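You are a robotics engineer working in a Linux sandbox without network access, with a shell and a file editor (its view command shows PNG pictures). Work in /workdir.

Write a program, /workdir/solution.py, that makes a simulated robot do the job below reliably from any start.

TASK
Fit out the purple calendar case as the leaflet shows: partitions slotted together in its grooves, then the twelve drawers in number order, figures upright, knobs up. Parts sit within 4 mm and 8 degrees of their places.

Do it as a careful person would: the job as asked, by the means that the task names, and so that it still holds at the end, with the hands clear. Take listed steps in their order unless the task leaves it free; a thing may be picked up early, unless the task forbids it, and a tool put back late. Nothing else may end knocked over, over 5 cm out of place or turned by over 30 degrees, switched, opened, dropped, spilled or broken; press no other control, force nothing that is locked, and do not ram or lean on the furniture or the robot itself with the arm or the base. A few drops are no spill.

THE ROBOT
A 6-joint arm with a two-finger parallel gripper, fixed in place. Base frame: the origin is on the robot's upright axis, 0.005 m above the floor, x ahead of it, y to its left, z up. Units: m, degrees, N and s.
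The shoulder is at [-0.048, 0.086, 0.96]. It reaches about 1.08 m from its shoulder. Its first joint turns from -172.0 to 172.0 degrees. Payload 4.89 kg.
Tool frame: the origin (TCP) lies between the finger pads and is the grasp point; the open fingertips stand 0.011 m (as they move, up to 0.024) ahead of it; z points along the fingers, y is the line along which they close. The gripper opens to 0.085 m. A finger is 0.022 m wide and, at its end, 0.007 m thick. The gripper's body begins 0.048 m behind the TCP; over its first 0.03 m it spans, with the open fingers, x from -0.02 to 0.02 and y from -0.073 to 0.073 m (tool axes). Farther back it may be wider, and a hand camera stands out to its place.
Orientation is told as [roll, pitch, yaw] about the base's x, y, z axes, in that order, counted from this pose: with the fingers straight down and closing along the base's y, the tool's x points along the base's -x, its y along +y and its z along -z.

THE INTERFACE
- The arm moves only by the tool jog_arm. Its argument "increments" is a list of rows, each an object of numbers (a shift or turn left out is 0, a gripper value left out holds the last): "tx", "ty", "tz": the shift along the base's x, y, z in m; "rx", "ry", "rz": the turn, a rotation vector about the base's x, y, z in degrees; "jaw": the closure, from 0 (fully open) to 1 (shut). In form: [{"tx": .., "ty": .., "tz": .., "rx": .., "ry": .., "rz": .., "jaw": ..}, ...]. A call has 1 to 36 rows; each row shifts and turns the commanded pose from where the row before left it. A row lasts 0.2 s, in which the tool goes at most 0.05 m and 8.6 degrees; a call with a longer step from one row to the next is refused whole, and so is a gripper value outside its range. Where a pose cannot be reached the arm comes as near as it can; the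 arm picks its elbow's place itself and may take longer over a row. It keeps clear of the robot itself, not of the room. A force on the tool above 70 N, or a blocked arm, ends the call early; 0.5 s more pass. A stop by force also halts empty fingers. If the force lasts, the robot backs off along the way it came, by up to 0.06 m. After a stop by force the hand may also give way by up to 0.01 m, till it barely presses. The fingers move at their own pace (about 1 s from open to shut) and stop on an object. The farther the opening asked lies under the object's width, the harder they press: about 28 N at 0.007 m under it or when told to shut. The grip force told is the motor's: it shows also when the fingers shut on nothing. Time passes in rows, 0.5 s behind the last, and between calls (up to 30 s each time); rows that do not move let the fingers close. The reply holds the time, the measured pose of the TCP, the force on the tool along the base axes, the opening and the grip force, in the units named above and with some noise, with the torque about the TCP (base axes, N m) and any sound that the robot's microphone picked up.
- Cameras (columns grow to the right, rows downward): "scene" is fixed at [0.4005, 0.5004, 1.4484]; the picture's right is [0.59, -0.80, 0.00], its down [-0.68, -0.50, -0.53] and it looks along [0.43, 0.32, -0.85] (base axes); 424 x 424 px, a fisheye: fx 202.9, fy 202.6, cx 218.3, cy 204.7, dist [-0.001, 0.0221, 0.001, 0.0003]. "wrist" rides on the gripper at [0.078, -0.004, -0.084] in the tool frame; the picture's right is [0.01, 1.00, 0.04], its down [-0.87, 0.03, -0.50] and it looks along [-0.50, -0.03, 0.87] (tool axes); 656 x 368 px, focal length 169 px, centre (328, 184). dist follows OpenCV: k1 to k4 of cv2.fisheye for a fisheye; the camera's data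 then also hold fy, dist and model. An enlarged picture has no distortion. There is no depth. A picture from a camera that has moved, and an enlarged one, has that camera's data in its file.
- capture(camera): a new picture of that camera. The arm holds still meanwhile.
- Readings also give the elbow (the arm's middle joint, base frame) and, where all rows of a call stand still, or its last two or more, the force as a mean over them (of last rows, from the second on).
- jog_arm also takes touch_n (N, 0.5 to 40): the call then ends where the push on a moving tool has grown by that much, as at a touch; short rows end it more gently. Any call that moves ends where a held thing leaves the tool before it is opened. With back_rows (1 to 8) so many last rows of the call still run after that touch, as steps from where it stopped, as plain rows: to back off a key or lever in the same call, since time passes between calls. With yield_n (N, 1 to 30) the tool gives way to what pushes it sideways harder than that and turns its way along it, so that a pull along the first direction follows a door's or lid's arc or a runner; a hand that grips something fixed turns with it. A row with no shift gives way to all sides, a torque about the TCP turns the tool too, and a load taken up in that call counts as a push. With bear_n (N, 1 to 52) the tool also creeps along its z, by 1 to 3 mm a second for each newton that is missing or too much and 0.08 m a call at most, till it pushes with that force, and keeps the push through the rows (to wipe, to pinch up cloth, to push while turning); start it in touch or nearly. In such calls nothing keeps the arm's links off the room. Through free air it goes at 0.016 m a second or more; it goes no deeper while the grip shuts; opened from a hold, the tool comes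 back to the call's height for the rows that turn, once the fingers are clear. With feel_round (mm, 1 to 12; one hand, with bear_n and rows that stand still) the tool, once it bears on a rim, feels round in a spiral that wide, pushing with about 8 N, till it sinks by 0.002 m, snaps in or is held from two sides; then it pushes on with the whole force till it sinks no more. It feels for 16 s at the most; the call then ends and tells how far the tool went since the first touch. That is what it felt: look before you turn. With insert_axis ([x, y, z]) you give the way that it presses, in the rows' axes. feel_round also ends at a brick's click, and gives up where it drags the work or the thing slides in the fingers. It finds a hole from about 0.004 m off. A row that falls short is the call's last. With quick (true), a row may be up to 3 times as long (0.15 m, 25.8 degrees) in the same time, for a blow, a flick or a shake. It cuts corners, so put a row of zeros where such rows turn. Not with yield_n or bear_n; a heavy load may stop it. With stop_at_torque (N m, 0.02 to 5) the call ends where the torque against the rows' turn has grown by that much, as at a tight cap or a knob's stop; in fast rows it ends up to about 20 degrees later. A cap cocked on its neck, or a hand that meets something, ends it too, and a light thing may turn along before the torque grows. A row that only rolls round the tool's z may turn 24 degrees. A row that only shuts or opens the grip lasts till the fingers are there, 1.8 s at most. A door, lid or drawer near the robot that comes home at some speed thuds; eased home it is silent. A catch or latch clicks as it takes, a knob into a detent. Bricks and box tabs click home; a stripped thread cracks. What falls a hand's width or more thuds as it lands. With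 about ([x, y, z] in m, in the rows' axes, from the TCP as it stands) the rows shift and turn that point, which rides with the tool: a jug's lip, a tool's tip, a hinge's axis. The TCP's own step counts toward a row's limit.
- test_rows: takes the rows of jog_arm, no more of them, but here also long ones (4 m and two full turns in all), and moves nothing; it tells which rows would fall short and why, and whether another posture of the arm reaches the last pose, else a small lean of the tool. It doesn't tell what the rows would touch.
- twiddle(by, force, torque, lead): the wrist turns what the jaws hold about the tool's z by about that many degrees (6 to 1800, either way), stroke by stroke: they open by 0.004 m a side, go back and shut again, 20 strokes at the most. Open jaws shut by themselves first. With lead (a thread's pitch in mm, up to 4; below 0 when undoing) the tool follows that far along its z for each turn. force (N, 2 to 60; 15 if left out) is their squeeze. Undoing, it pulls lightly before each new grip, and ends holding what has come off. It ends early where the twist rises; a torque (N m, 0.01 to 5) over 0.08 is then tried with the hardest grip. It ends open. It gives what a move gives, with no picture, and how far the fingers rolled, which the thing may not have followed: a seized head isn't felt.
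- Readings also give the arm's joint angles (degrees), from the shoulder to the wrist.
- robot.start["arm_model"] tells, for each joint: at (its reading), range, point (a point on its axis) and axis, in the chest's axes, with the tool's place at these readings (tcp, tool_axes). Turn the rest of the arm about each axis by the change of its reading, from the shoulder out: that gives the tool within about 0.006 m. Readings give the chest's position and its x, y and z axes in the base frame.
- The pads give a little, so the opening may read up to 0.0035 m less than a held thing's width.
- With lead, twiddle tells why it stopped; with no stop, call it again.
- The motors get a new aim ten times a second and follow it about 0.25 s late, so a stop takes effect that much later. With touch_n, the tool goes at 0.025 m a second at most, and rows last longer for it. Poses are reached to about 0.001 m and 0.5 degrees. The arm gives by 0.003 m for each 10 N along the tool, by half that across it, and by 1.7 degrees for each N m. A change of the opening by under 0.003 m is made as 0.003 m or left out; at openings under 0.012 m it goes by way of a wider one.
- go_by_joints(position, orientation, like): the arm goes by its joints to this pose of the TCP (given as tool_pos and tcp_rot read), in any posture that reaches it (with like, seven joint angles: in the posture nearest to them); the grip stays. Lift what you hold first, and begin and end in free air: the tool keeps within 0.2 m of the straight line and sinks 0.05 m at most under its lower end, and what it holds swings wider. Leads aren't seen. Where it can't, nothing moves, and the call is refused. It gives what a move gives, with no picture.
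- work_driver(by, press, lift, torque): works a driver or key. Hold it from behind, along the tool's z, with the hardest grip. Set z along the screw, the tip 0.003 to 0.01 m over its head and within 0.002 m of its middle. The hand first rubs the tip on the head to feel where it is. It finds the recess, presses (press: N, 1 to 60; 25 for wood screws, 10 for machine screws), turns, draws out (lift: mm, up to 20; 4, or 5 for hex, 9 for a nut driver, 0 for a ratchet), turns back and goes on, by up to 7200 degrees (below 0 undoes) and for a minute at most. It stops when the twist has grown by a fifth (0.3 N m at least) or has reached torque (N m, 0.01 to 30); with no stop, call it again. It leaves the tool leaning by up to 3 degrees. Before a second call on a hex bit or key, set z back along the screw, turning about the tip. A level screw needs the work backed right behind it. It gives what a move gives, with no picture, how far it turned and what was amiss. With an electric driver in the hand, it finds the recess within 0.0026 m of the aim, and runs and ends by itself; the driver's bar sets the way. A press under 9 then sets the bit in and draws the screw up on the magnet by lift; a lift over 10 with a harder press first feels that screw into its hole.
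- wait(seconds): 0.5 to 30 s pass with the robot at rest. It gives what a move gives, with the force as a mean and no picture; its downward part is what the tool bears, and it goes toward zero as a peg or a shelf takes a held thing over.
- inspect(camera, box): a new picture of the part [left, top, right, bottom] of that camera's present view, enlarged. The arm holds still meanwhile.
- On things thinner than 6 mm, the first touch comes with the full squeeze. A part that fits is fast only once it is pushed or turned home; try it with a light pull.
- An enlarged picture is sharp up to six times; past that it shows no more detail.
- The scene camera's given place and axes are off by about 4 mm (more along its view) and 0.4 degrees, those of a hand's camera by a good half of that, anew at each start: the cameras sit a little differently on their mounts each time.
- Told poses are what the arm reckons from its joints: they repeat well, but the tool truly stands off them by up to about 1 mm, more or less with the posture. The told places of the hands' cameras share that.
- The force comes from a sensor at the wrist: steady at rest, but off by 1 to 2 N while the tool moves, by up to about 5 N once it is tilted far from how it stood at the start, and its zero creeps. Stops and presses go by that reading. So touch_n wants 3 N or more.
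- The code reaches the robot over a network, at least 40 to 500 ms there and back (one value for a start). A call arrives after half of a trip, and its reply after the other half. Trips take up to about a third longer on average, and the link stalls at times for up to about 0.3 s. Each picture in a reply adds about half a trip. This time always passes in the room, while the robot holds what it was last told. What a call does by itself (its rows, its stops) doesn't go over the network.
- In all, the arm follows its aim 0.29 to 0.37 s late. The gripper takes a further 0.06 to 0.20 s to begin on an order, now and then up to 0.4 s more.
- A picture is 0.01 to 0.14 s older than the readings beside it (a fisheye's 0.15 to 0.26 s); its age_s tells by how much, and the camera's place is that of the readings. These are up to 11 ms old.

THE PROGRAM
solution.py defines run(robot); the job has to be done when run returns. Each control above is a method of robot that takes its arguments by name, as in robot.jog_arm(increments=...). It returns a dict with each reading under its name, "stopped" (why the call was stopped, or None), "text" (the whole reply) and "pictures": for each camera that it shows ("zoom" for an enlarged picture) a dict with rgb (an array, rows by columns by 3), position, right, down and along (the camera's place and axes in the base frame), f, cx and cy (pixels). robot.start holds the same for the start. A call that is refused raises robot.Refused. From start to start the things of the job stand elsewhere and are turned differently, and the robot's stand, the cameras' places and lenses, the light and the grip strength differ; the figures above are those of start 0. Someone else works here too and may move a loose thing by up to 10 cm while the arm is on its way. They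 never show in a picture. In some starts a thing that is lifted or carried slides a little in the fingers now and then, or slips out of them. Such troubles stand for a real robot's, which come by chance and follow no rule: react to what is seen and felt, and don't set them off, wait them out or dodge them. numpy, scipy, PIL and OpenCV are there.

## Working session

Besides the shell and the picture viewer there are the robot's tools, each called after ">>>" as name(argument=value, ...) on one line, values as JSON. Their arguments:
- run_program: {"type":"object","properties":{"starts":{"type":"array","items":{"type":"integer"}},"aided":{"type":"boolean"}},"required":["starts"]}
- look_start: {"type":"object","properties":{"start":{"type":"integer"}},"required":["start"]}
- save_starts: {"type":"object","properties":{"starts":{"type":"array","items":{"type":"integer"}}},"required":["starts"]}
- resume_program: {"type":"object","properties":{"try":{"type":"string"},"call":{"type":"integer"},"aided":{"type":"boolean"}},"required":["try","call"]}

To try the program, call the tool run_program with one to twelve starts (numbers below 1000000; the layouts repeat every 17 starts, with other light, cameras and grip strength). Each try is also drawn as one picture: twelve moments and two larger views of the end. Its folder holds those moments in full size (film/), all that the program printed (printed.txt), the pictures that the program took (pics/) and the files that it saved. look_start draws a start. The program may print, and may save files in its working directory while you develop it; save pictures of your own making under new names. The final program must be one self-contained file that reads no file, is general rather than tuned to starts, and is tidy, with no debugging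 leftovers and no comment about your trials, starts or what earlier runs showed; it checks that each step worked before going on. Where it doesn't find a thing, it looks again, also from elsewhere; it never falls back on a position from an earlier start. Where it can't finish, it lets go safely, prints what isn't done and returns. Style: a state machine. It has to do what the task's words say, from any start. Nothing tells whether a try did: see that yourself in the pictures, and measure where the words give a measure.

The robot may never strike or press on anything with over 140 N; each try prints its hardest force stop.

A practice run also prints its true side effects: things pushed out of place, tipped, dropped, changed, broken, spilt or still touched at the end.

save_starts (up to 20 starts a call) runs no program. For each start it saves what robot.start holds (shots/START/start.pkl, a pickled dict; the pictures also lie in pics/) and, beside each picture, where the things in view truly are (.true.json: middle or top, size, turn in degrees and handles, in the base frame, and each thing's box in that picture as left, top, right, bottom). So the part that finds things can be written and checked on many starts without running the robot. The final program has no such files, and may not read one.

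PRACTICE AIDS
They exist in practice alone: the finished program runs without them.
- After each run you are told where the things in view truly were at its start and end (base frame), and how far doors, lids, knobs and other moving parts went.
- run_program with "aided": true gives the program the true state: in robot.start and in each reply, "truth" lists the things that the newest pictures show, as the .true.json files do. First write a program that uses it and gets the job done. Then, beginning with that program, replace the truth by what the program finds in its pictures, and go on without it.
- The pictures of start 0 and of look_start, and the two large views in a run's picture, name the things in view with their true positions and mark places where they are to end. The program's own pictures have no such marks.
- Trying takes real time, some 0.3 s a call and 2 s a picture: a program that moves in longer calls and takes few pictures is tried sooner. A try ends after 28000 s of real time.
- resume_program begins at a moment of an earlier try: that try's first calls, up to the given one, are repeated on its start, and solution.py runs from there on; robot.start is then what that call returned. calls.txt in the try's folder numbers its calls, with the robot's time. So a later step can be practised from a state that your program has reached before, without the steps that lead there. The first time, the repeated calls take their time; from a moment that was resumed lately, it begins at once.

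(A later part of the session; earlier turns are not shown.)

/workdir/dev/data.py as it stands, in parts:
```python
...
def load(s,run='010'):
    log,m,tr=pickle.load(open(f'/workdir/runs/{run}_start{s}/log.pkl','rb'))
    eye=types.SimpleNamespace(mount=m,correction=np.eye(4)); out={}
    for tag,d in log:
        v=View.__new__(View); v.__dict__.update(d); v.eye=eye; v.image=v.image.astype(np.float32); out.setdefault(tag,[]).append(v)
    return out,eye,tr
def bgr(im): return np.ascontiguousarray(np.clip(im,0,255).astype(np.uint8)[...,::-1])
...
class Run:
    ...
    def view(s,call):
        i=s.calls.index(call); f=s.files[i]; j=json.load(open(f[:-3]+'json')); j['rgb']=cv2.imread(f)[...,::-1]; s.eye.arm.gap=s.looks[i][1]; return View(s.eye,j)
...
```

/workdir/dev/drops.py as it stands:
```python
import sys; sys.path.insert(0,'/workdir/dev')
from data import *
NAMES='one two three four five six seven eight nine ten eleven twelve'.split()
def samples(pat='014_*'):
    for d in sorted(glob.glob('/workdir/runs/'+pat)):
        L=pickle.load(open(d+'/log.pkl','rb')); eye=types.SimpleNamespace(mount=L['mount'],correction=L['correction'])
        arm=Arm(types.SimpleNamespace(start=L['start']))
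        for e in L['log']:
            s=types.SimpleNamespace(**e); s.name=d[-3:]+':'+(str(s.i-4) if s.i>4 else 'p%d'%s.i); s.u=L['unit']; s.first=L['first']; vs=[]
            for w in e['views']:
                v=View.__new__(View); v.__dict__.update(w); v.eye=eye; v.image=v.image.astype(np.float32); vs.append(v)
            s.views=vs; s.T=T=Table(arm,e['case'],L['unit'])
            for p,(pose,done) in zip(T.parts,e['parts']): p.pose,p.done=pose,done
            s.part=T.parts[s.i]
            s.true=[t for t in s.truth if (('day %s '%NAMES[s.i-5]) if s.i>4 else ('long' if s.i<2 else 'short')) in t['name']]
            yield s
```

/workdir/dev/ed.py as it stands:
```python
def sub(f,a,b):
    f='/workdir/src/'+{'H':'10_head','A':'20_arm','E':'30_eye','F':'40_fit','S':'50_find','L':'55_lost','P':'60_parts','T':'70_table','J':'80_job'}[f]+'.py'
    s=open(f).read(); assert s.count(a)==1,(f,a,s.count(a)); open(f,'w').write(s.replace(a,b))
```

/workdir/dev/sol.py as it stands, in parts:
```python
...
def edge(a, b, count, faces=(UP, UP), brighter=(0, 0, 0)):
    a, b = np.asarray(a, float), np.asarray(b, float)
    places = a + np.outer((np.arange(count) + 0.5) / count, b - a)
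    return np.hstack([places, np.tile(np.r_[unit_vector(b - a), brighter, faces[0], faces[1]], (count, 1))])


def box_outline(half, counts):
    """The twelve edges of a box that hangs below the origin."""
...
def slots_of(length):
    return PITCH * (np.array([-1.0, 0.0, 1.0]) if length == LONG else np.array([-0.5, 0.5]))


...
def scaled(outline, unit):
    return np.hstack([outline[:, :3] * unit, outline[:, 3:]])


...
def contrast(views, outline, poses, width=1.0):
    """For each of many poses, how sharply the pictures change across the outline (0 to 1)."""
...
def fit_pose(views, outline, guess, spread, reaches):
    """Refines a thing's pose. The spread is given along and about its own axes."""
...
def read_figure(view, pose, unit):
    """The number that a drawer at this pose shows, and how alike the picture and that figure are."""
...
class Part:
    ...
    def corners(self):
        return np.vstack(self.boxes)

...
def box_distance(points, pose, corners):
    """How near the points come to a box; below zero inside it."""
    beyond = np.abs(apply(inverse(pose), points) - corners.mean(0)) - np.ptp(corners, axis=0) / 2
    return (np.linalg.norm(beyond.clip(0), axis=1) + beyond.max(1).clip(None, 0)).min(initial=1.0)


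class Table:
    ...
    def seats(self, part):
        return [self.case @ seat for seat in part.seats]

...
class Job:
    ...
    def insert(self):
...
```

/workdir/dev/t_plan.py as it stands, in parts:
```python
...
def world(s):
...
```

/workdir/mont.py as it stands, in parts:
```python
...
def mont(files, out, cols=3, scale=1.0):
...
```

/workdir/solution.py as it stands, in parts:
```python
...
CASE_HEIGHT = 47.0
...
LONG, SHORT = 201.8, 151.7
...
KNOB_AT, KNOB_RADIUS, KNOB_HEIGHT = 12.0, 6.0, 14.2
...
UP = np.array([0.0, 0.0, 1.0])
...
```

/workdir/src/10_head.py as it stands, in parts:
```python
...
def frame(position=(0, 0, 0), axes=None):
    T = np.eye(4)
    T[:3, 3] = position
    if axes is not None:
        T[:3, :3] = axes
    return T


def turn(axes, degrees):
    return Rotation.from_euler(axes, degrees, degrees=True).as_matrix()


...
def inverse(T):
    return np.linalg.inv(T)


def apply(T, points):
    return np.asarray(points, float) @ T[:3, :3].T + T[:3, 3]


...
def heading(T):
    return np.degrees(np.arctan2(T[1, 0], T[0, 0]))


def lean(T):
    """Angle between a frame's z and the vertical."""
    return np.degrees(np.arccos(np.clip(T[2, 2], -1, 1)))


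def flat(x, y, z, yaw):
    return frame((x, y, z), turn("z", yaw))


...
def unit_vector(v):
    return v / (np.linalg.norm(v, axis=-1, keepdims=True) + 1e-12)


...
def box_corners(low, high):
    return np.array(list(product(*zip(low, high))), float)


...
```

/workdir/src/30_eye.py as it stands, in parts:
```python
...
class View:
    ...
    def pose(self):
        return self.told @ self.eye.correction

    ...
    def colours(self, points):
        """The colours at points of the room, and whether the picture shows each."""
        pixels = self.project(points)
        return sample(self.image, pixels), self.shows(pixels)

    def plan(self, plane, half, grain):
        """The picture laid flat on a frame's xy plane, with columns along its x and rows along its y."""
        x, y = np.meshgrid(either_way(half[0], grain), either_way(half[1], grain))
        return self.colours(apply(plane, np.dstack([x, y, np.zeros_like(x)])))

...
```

```bash
cd /workdir && cat > /tmp/a.py <<'E'
import sys,time; sys.path.insert(0,'/workdir/dev')
from drops import *
B={**pickle.load(open('/tmp/boxes0.pkl','rb')),**pickle.load(open('/tmp/boxes1.pkl','rb'))}
def tint(c): l=np.log(c+5); return l-l.mean(-1,keepdims=True)
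G=Rotation.create_group('O').as_matrix()
ims=[]; known={}; res={}
for n,s in enumerate(samples()):
    T,p,u=s.T,s.part,s.u; size=np.ptp(p.body,axis=0); V=s.views; mid=p.body.mean(0)
    for (r,i),P in known.items():
        if r==s.name[:3]: T.parts[i].pose=P
    boxes=[(T.case,w) for w in T.walls]+[(T.seats(q)[0] if q.done else q.pose,q.body) for q in T.parts if q is not p and q.pose is not None]
    o=box_outline(size/2,(14,14,14) if s.i>4 else (30,2,14)); C=[]
    for F in B[s.name]:
        if min(box_distance(apply(F,[mid]),P,b) for P,b in boxes)<(0.0 if s.i>4 else 0.0005): continue
        if any(np.linalg.norm(apply(F,mid)-apply(c[1],mid))<0.002 for c in C): continue
        f=fit_pose(V,o,F,[0.004]*3+[4]*3,[0.003,0.002,0.001]); C.append((contrast(V,o,f.pose)*f.quality,f.pose))
    C.sort(key=lambda c:-c[0]); P=C[0][1]; second=next((c[0] for c in C if np.linalg.norm(apply(P,mid)-apply(c[1],mid))>0.01),0)
    if s.i>4:
        ring=[np.array([KNOB_RADIUS*np.cos(a),KNOB_AT+KNOB_RADIUS*np.sin(a),KNOB_HEIGHT]) for a in np.arange(13)*np.pi/6]
        ko=scaled(np.vstack([edge(a,b,1,(UP,unit_vector((a+b)/2-(0,KNOB_AT,KNOB_HEIGHT)))) for a,b in zip(ring,ring[1:])]),u)
        E_=[]
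        for R in G:
            Q=P@frame(mid,R)@frame(-mid); g=[]
            for v in V:
                k=np.array([0,KNOB_AT,9])*u; ray=unit_vector(apply(inverse(Q),v.pose[:3,3])-k)
                if box_distance(k+np.outer(np.arange(30)*0.002,ray),np.eye(4),p.body)>0.001:
                    c,sh=v.colours(apply(Q,k+box_corners([-2*u]*3,[2*u]*3)))
                    if sh.all(): t=tint(c); g.append(np.median(t[:,:2].mean(1)-t[:,2]))
            fg=max((read_figure(v,Q,u) for v in V),key=lambda e:e[1])
            E_.append((np.median(g) if g else 0,contrast(V,ko,Q,1.5),fg[1],fg[0] or 0,len(g),Q))
        E_.sort(key=lambda e:-(min(e[0],1.2)+e[1]+e[2])); P=E_[0][5]
        x=[np.array(e[:5]) for e in E_[:2]]
    else:
        so=np.vstack([edge((x+d,0,z0),(x+d,0,z0-16),8,(np.eye(3)[1],-np.eye(3)[1])) for x in slots_of(p.length) for d in (-1.8,1.8) for z0 in [-4 if p.length==LONG else -23]])
        Q=[P,P@frame(mid,turn('x',180))@frame(-mid)]; x=contrast(V,scaled(so,u),np.array(Q)); P=Q[x.argmax()]
    f=fit_pose(V,p.outline,P,[0.002]*3+[2]*3,[0.002,0.001]); P=f.pose; known[s.name[:3],s.i]=P; res[s.name]=P
    w=apply(P,p.corners); cen=apply(P,(p.corners.min(0)+p.corners.max(0))/2)
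    t=min(s.true,key=lambda t:np.linalg.norm(cen-t['centre'])) if s.true else None
    print(s.name,'%.2f/%.2f'%(C[0][0],second),*x,'%.2f'%f.quality,round(lean(P)),t and (t['tilt'],round(np.linalg.norm(cen-t['centre'])*1000,1).item()),flush=True)
pickle.dump(res,open('/tmp/res.pkl','wb'))
E
timeout 570 python3 /tmp/a.py
```

```text
210:4 0.67/0.45 [0.9  0.79 0.72 4.   5.  ] [ 0.45  0.34  0.36 12.    2.  ] 0.96 0 (0, 0.6)
210:5 0.60/0.41 [0.93 0.58 0.   0.   3.  ] [ 0.45  0.31  0.39 12.    4.  ] 0.96 90 (90, 0.5)
210:6 0.61/0.53 [0.93 0.73 0.9  6.   5.  ] [ 0.34  0.37  0.39 11.    4.  ] 0.90 6 (6, 0.7)
210:7 0.72/0.47 [0.95 0.67 0.87 7.   4.  ] [ 0.38  0.48  0.32 10.    3.  ] 0.98 90 (90, 0.6)
210:8 0.62/0.25 [0.82 0.57 0.   0.   2.  ] [ 0.39  0.27  0.45 11.    5.  ] 0.92 90 (90, 0.5)
210:9 0.54/0.50 [0.77 0.75 0.9  9.   5.  ] [-0.    0.51  0.38 11.    2.  ] 0.84 1 (1, 0.6)
210:10 0.53/0.43 [0.94 0.71 0.   0.   4.  ] [ 0.36  0.28  0.41 11.    4.  ] 0.95 90 (90, 0.7)
210:11 0.70/0.54 [0.51 0.29 0.   0.   1.  ] [0.02 0.64 0.   0.   1.  ] 0.97 108 None
210:12 0.62/0.60 [0.92 0.76 0.9  6.   4.  ] [0.02 0.42 0.49 5.   3.  ] 0.94 0 None
211:2 0.65/0.63 [0.87 0.69 0.17 2.   4.  ] [ 0.22  0.33  0.38 11.    4.  ] 0.88 90 (90, 0.6)
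211:3 0.72/0.36 [0.95 0.7  0.89 3.   4.  ] [ 0.33  0.38  0.38 12.    4.  ] 0.96 90 (90, 0.3)
211:4 0.68/0.50 [0.87 0.78 0.71 4.   5.  ] [ 0.32  0.37  0.36 12.    3.  ] 0.96 0 (0, 0.5)
211:5 0.80/0.49 [ 0.32  0.28  0.4  11.    4.  ] [ 0.26  0.38  0.35 12.    5.  ] 0.78 90 (155, 8.6)
211:6 0.68/0.32 [0.86 0.68 0.   0.   3.  ] [0.3  0.34 0.41 7.   5.  ] 0.94 90 (90, 0.7)
211:7 0.74/0.43 [0.82 0.81 0.93 7.   5.  ] [ 0.24  0.26  0.39 11.    4.  ] 0.98 0 (0, 0.5)
211:8 0.69/0.57 [0.82 0.81 0.89 8.   5.  ] [ 0.21  0.67  0.37 11.    5.  ] 0.93 0 (0, 0.9)
211:9 0.73/0.38 [0.85 0.74 0.91 9.   5.  ] [-0.07  0.55  0.41 11.    5.  ] 0.97 1 (1, 0.8)
211:10 0.70/0.56 [ 0.71  0.8   0.87 10.    5.  ] [-0.09  0.52  0.4  11.    4.  ] 0.96 0 (0, 0.5)
211:11 0.71/0.33 [0.77 0.59 0.   0.   2.  ] [ 0.28  0.23  0.36 11.    5.  ] 0.99 90 None
211:12 0.63/0.54 [0.9  0.67 0.   0.   2.  ] [ 0.35  0.39  0.35 12.    4.  ] 0.96 90 None
212:p1 0.64/0.55 0.08739444509529704 0.7536189267552378 0.75 89 (90, 0.9)
212:p2 0.57/0.52 0.8176824859301582 0.1395096259973839 0.81 121 (121, 0.9)
212:p3 0.74/0.57 0.5952629240694897 0.2971697043483271 1.00 0 (1, 0.6)
212:p4 0.77/0.73 0.8590683719337262 0.07161969199647483 0.84 94 (94, 0.9)
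213:1 0.72/0.51 [1.02 0.81 0.91 1.   5.  ] [ 0.27  0.39  0.38 11.    4.  ] 0.99 0 (0, 0.5)
213:2 0.62/0.43 [1.05 0.61 0.   0.   2.  ] [ 0.24  0.36  0.36 11.    5.  ] 0.94 89 (90, 0.6)
213:3 0.65/0.40 [1.05 0.74 0.   0.   2.  ] [ 0.32  0.38  0.31 12.    5.  ] 0.91 89 (90, 1.3)
213:4 0.63/0.41 [0.99 0.8  0.71 4.   5.  ] [0.18 0.38 0.49 9.   5.  ] 0.88 36 (36, 0.8)
213:5 0.55/0.53 [0.19 0.61 0.   0.   1.  ] [0.17 0.58 0.   0.   1.  ] 0.89 93 (90, 205.5)
213:6 0.65/0.55 [1.05 0.79 0.89 6.   5.  ] [0.19 0.52 0.5  7.   5.  ] 0.92 0 (0, 1.1)
213:7 0.57/0.56 [ 0.32  0.48  0.38 11.    2.  ] [0.4  0.5  0.19 2.   3.  ] 0.77 90 (90, 148.2)
213:8 0.56/0.52 [1.12 0.6  0.   0.   2.  ] [ 0.29  0.31  0.39 11.    4.  ] 0.95 89 (114, 93.5)
213:9 0.53/0.42 [1.09 0.69 0.   0.   3.  ] [ 0.26  0.31  0.43 11.    4.  ] 0.96 90 (90, 1.1)
213:10 0.66/0.59 [ 1.09  0.78  0.9  10.    5.  ] [ 0.26  0.32  0.39 11.    4.  ] 0.97 0 (0, 0.5)
213:11 0.58/0.57 [1.06 0.54 0.   0.   1.  ] [ 0.28  0.29  0.39 11.    5.  ] 0.96 90 None
213:12 0.73/0.59 [ 1.1   0.76  0.87 12.    5.  ] [0.33 0.51 0.38 4.   5.  ] 0.97 0 None
214:p2 0.56/0.42 0.8197718124905028 0.11012278445452069 0.80 119 (120, 1.0)
214:p3 0.68/0.58 0.6283492440542617 0.3690228081106643 0.95 10 (10, 0.5)
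214:p4 0.69/0.48 0.8377288448655953 0.07749971734951625 0.83 89 (90, 0.8)
216:5 0.66/0.52 [1.01 0.71 0.85 5.   5.  ] [0.46 0.51 0.28 7.   4.  ] 0.93 0 (0, 1.4)
216:6 0.50/0.44 [0.98 0.49 0.   0.   2.  ] [ 0.48  0.28  0.38 12.    4.  ] 0.92 90 (90, 0.3)
216:7 0.56/0.35 [0.98 0.74 0.9  7.   5.  ] [ 0.04  0.44  0.39 12.    5.  ] 0.84 53 (57, 0.7)
216:8 0.68/0.32 [0.94 0.79 0.91 8.   5.  ] [ 0.44  0.39  0.41 11.    4.  ] 0.95 0 (0, 1.1)
216:9 0.55/0.42 [0.96 0.8  0.89 9.   5.  ] [ 0.3   0.46  0.27 11.    4.  ] 0.81 0 (0, 0.7)
216:10 0.67/0.42 [ 1.    0.79  0.88 10.    5.  ] [ 0.43  0.3   0.42 12.    3.  ] 0.94 0 (0, 0.6)
216:11 0.60/0.43 [ 1.01  0.75  0.86 11.    5.  ] [ 0.48  0.34  0.38 12.    4.  ] 0.85 0 None
217:3 0.59/0.56 [0.84 0.43 0.   0.   3.  ] [ 0.33  0.25  0.37 12.    4.  ] 0.97 90 (90, 1.2)
217:4 0.70/0.35 [0.8  0.81 0.7  4.   5.  ] [ 0.36  0.29  0.38 11.    4.  ] 0.95 0 (0, 1.0)
217:5 0.77/0.54 [0.85 0.74 0.84 5.   5.  ] [0.25 0.52 0.45 7.   5.  ] 0.98 0 (0, 1.5)
217:6 0.73/0.50 [0.82 0.77 0.89 6.   5.  ] [0.12 0.41 0.4  7.   5.  ] 0.98 1 (1, 1.2)
217:7 0.77/0.40 [0.81 0.82 0.91 7.   5.  ] [ 0.3   0.3   0.39 11.    4.  ] 0.98 0 (0, 0.3)
217:8 0.76/0.52 [0.74 0.77 0.91 8.   5.  ] [ 0.23  0.29  0.34 10.    4.  ] 0.98 0 (0, 0.3)
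217:9 0.74/0.34 [0.71 0.78 0.89 9.   5.  ] [ 0.03  0.49  0.38 11.    3.  ] 0.98 0 (0, 1.1)
217:10 0.73/0.53 [ 0.82  0.8   0.86 10.    5.  ] [ 0.31  0.3   0.38 11.    4.  ] 0.98 0 (0, 0.9)
217:11 0.72/0.47 [ 0.84  0.8   0.85 11.    5.  ] [ 0.16  0.3   0.41 11.    4.  ] 0.95 0 None
217:12 0.69/0.55 [ 0.84  0.74  0.87 12.    5.  ] [ 0.09  0.45  0.41 11.    5.  ] 0.91 1 None
218:2 0.74/0.16 [0.96 0.76 0.94 2.   5.  ] [ 0.38  0.22  0.4  12.    5.  ] 0.99 0 (0, 1.0)
218:3 0.72/0.51 [0.97 0.74 0.92 3.   5.  ] [ 0.43  0.36  0.38 11.    2.  ] 0.97 0 (0, 0.7)
218:4 0.69/0.48 [0.96 0.75 0.74 4.   5.  ] [0.12 0.45 0.46 1.   5.  ] 0.96 0 (0, 1.1)
218:5 0.70/0.64 [0.92 0.77 0.86 5.   5.  ] [0.26 0.43 0.46 7.   5.  ] 0.95 0 (0, 1.4)
218:6 0.65/0.36 [0.97 0.75 0.88 6.   5.  ] [0.13 0.38 0.42 7.   5.  ] 0.91 45 (45, 1.0)
218:7 0.62/0.36 [0.9  0.73 0.92 7.   5.  ] [-0.23  0.45  0.49 10.    5.  ] 0.92 31 (31, 0.3)
218:8 0.56/0.17 [0.93 0.63 0.   0.   4.  ] [0.82 0.4  0.   0.   5.  ] 0.99 90 (90, 1.0)
218:9 0.70/0.30 [0.88 0.81 0.88 9.   5.  ] [ 0.36  0.32  0.4  11.    4.  ] 0.94 0 (0, 0.5)
218:10 0.73/0.39 [ 0.94  0.8   0.87 10.    5.  ] [ 0.3   0.39  0.32 11.    4.  ] 0.97 0 (0, 1.0)
218:11 0.58/0.38 [0.95 0.51 0.   0.   2.  ] [ 0.4   0.34  0.39 11.    4.  ] 0.97 89 None
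218:12 0.77/0.62 [ 0.99  0.7   0.88 12.    5.  ] [ 0.44  0.33  0.38 11.    3.  ] 0.99 0 None
219:p2 0.72/0.52 0.6146438119839809 0.33763737389428905 0.99 0 (0, 2.1)
219:p3 0.68/0.65 0.055257867362908844 0.8114855901956793 0.85 89 (90, 1.5)
219:p4 0.65/0.58 0.6730215570460287 0.375408652824535 0.96 0 (0, 1.8)
223:p1 0.64/0.45 0.07936710457452822 0.7698204343545023 0.73 90 (90, 0.2)
223:p2 0.79/0.62 0.8738807233101541 0.06333382381843052 0.97 91 (91, 0.7)
223:p3 0.65/0.61 0.8319111965067963 0.05643752244926843 0.79 90 (90, 0.8)
223:p4 0.62/0.45 0.4291806720765031 0.3478687977846131 0.94 16 (16, 0.6)
```

```bash
cd /workdir
cat > /tmp/a.py <<'E'
import sys,time; sys.path.insert(0,'/workdir/dev')
from t_plan import *
ims=[]
for s in (200,202,205,207,209,206):
    R=Run('013*%d'%s); W=world(s%17); z=R.case[2,3]-CASE_HEIGHT*R.u
    P=[p.pose for p in W.partitions]; c=np.median([p[:3,3] for p in P],axis=0)
    pl=flat(c[0],c[1],z+0.021*R.u*1000,heading(P[0]))
    col,sh=R.view(34).plan(pl,(0.11,0.14),0.0005); im=bgr(col*1.5)
    for x in (-60,-50,-40,40,50,60):
        X=int(220+x*R.u*2000); cv2.line(im,(X,0),(X,60),(255,255,255),1); cv2.line(im,(X,500),(X,560),(255,255,255),1)
    for y in (-120,-110,-100,100,110,120):
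        Y=int(280+y*R.u*2000); cv2.line(im,(60,Y),(110,Y),(255,255,255),1)
    ims.append(im)
mont(ims,'/tmp/a.png',3)
E
python3 /tmp/a.py
```

```text
(no output)
```

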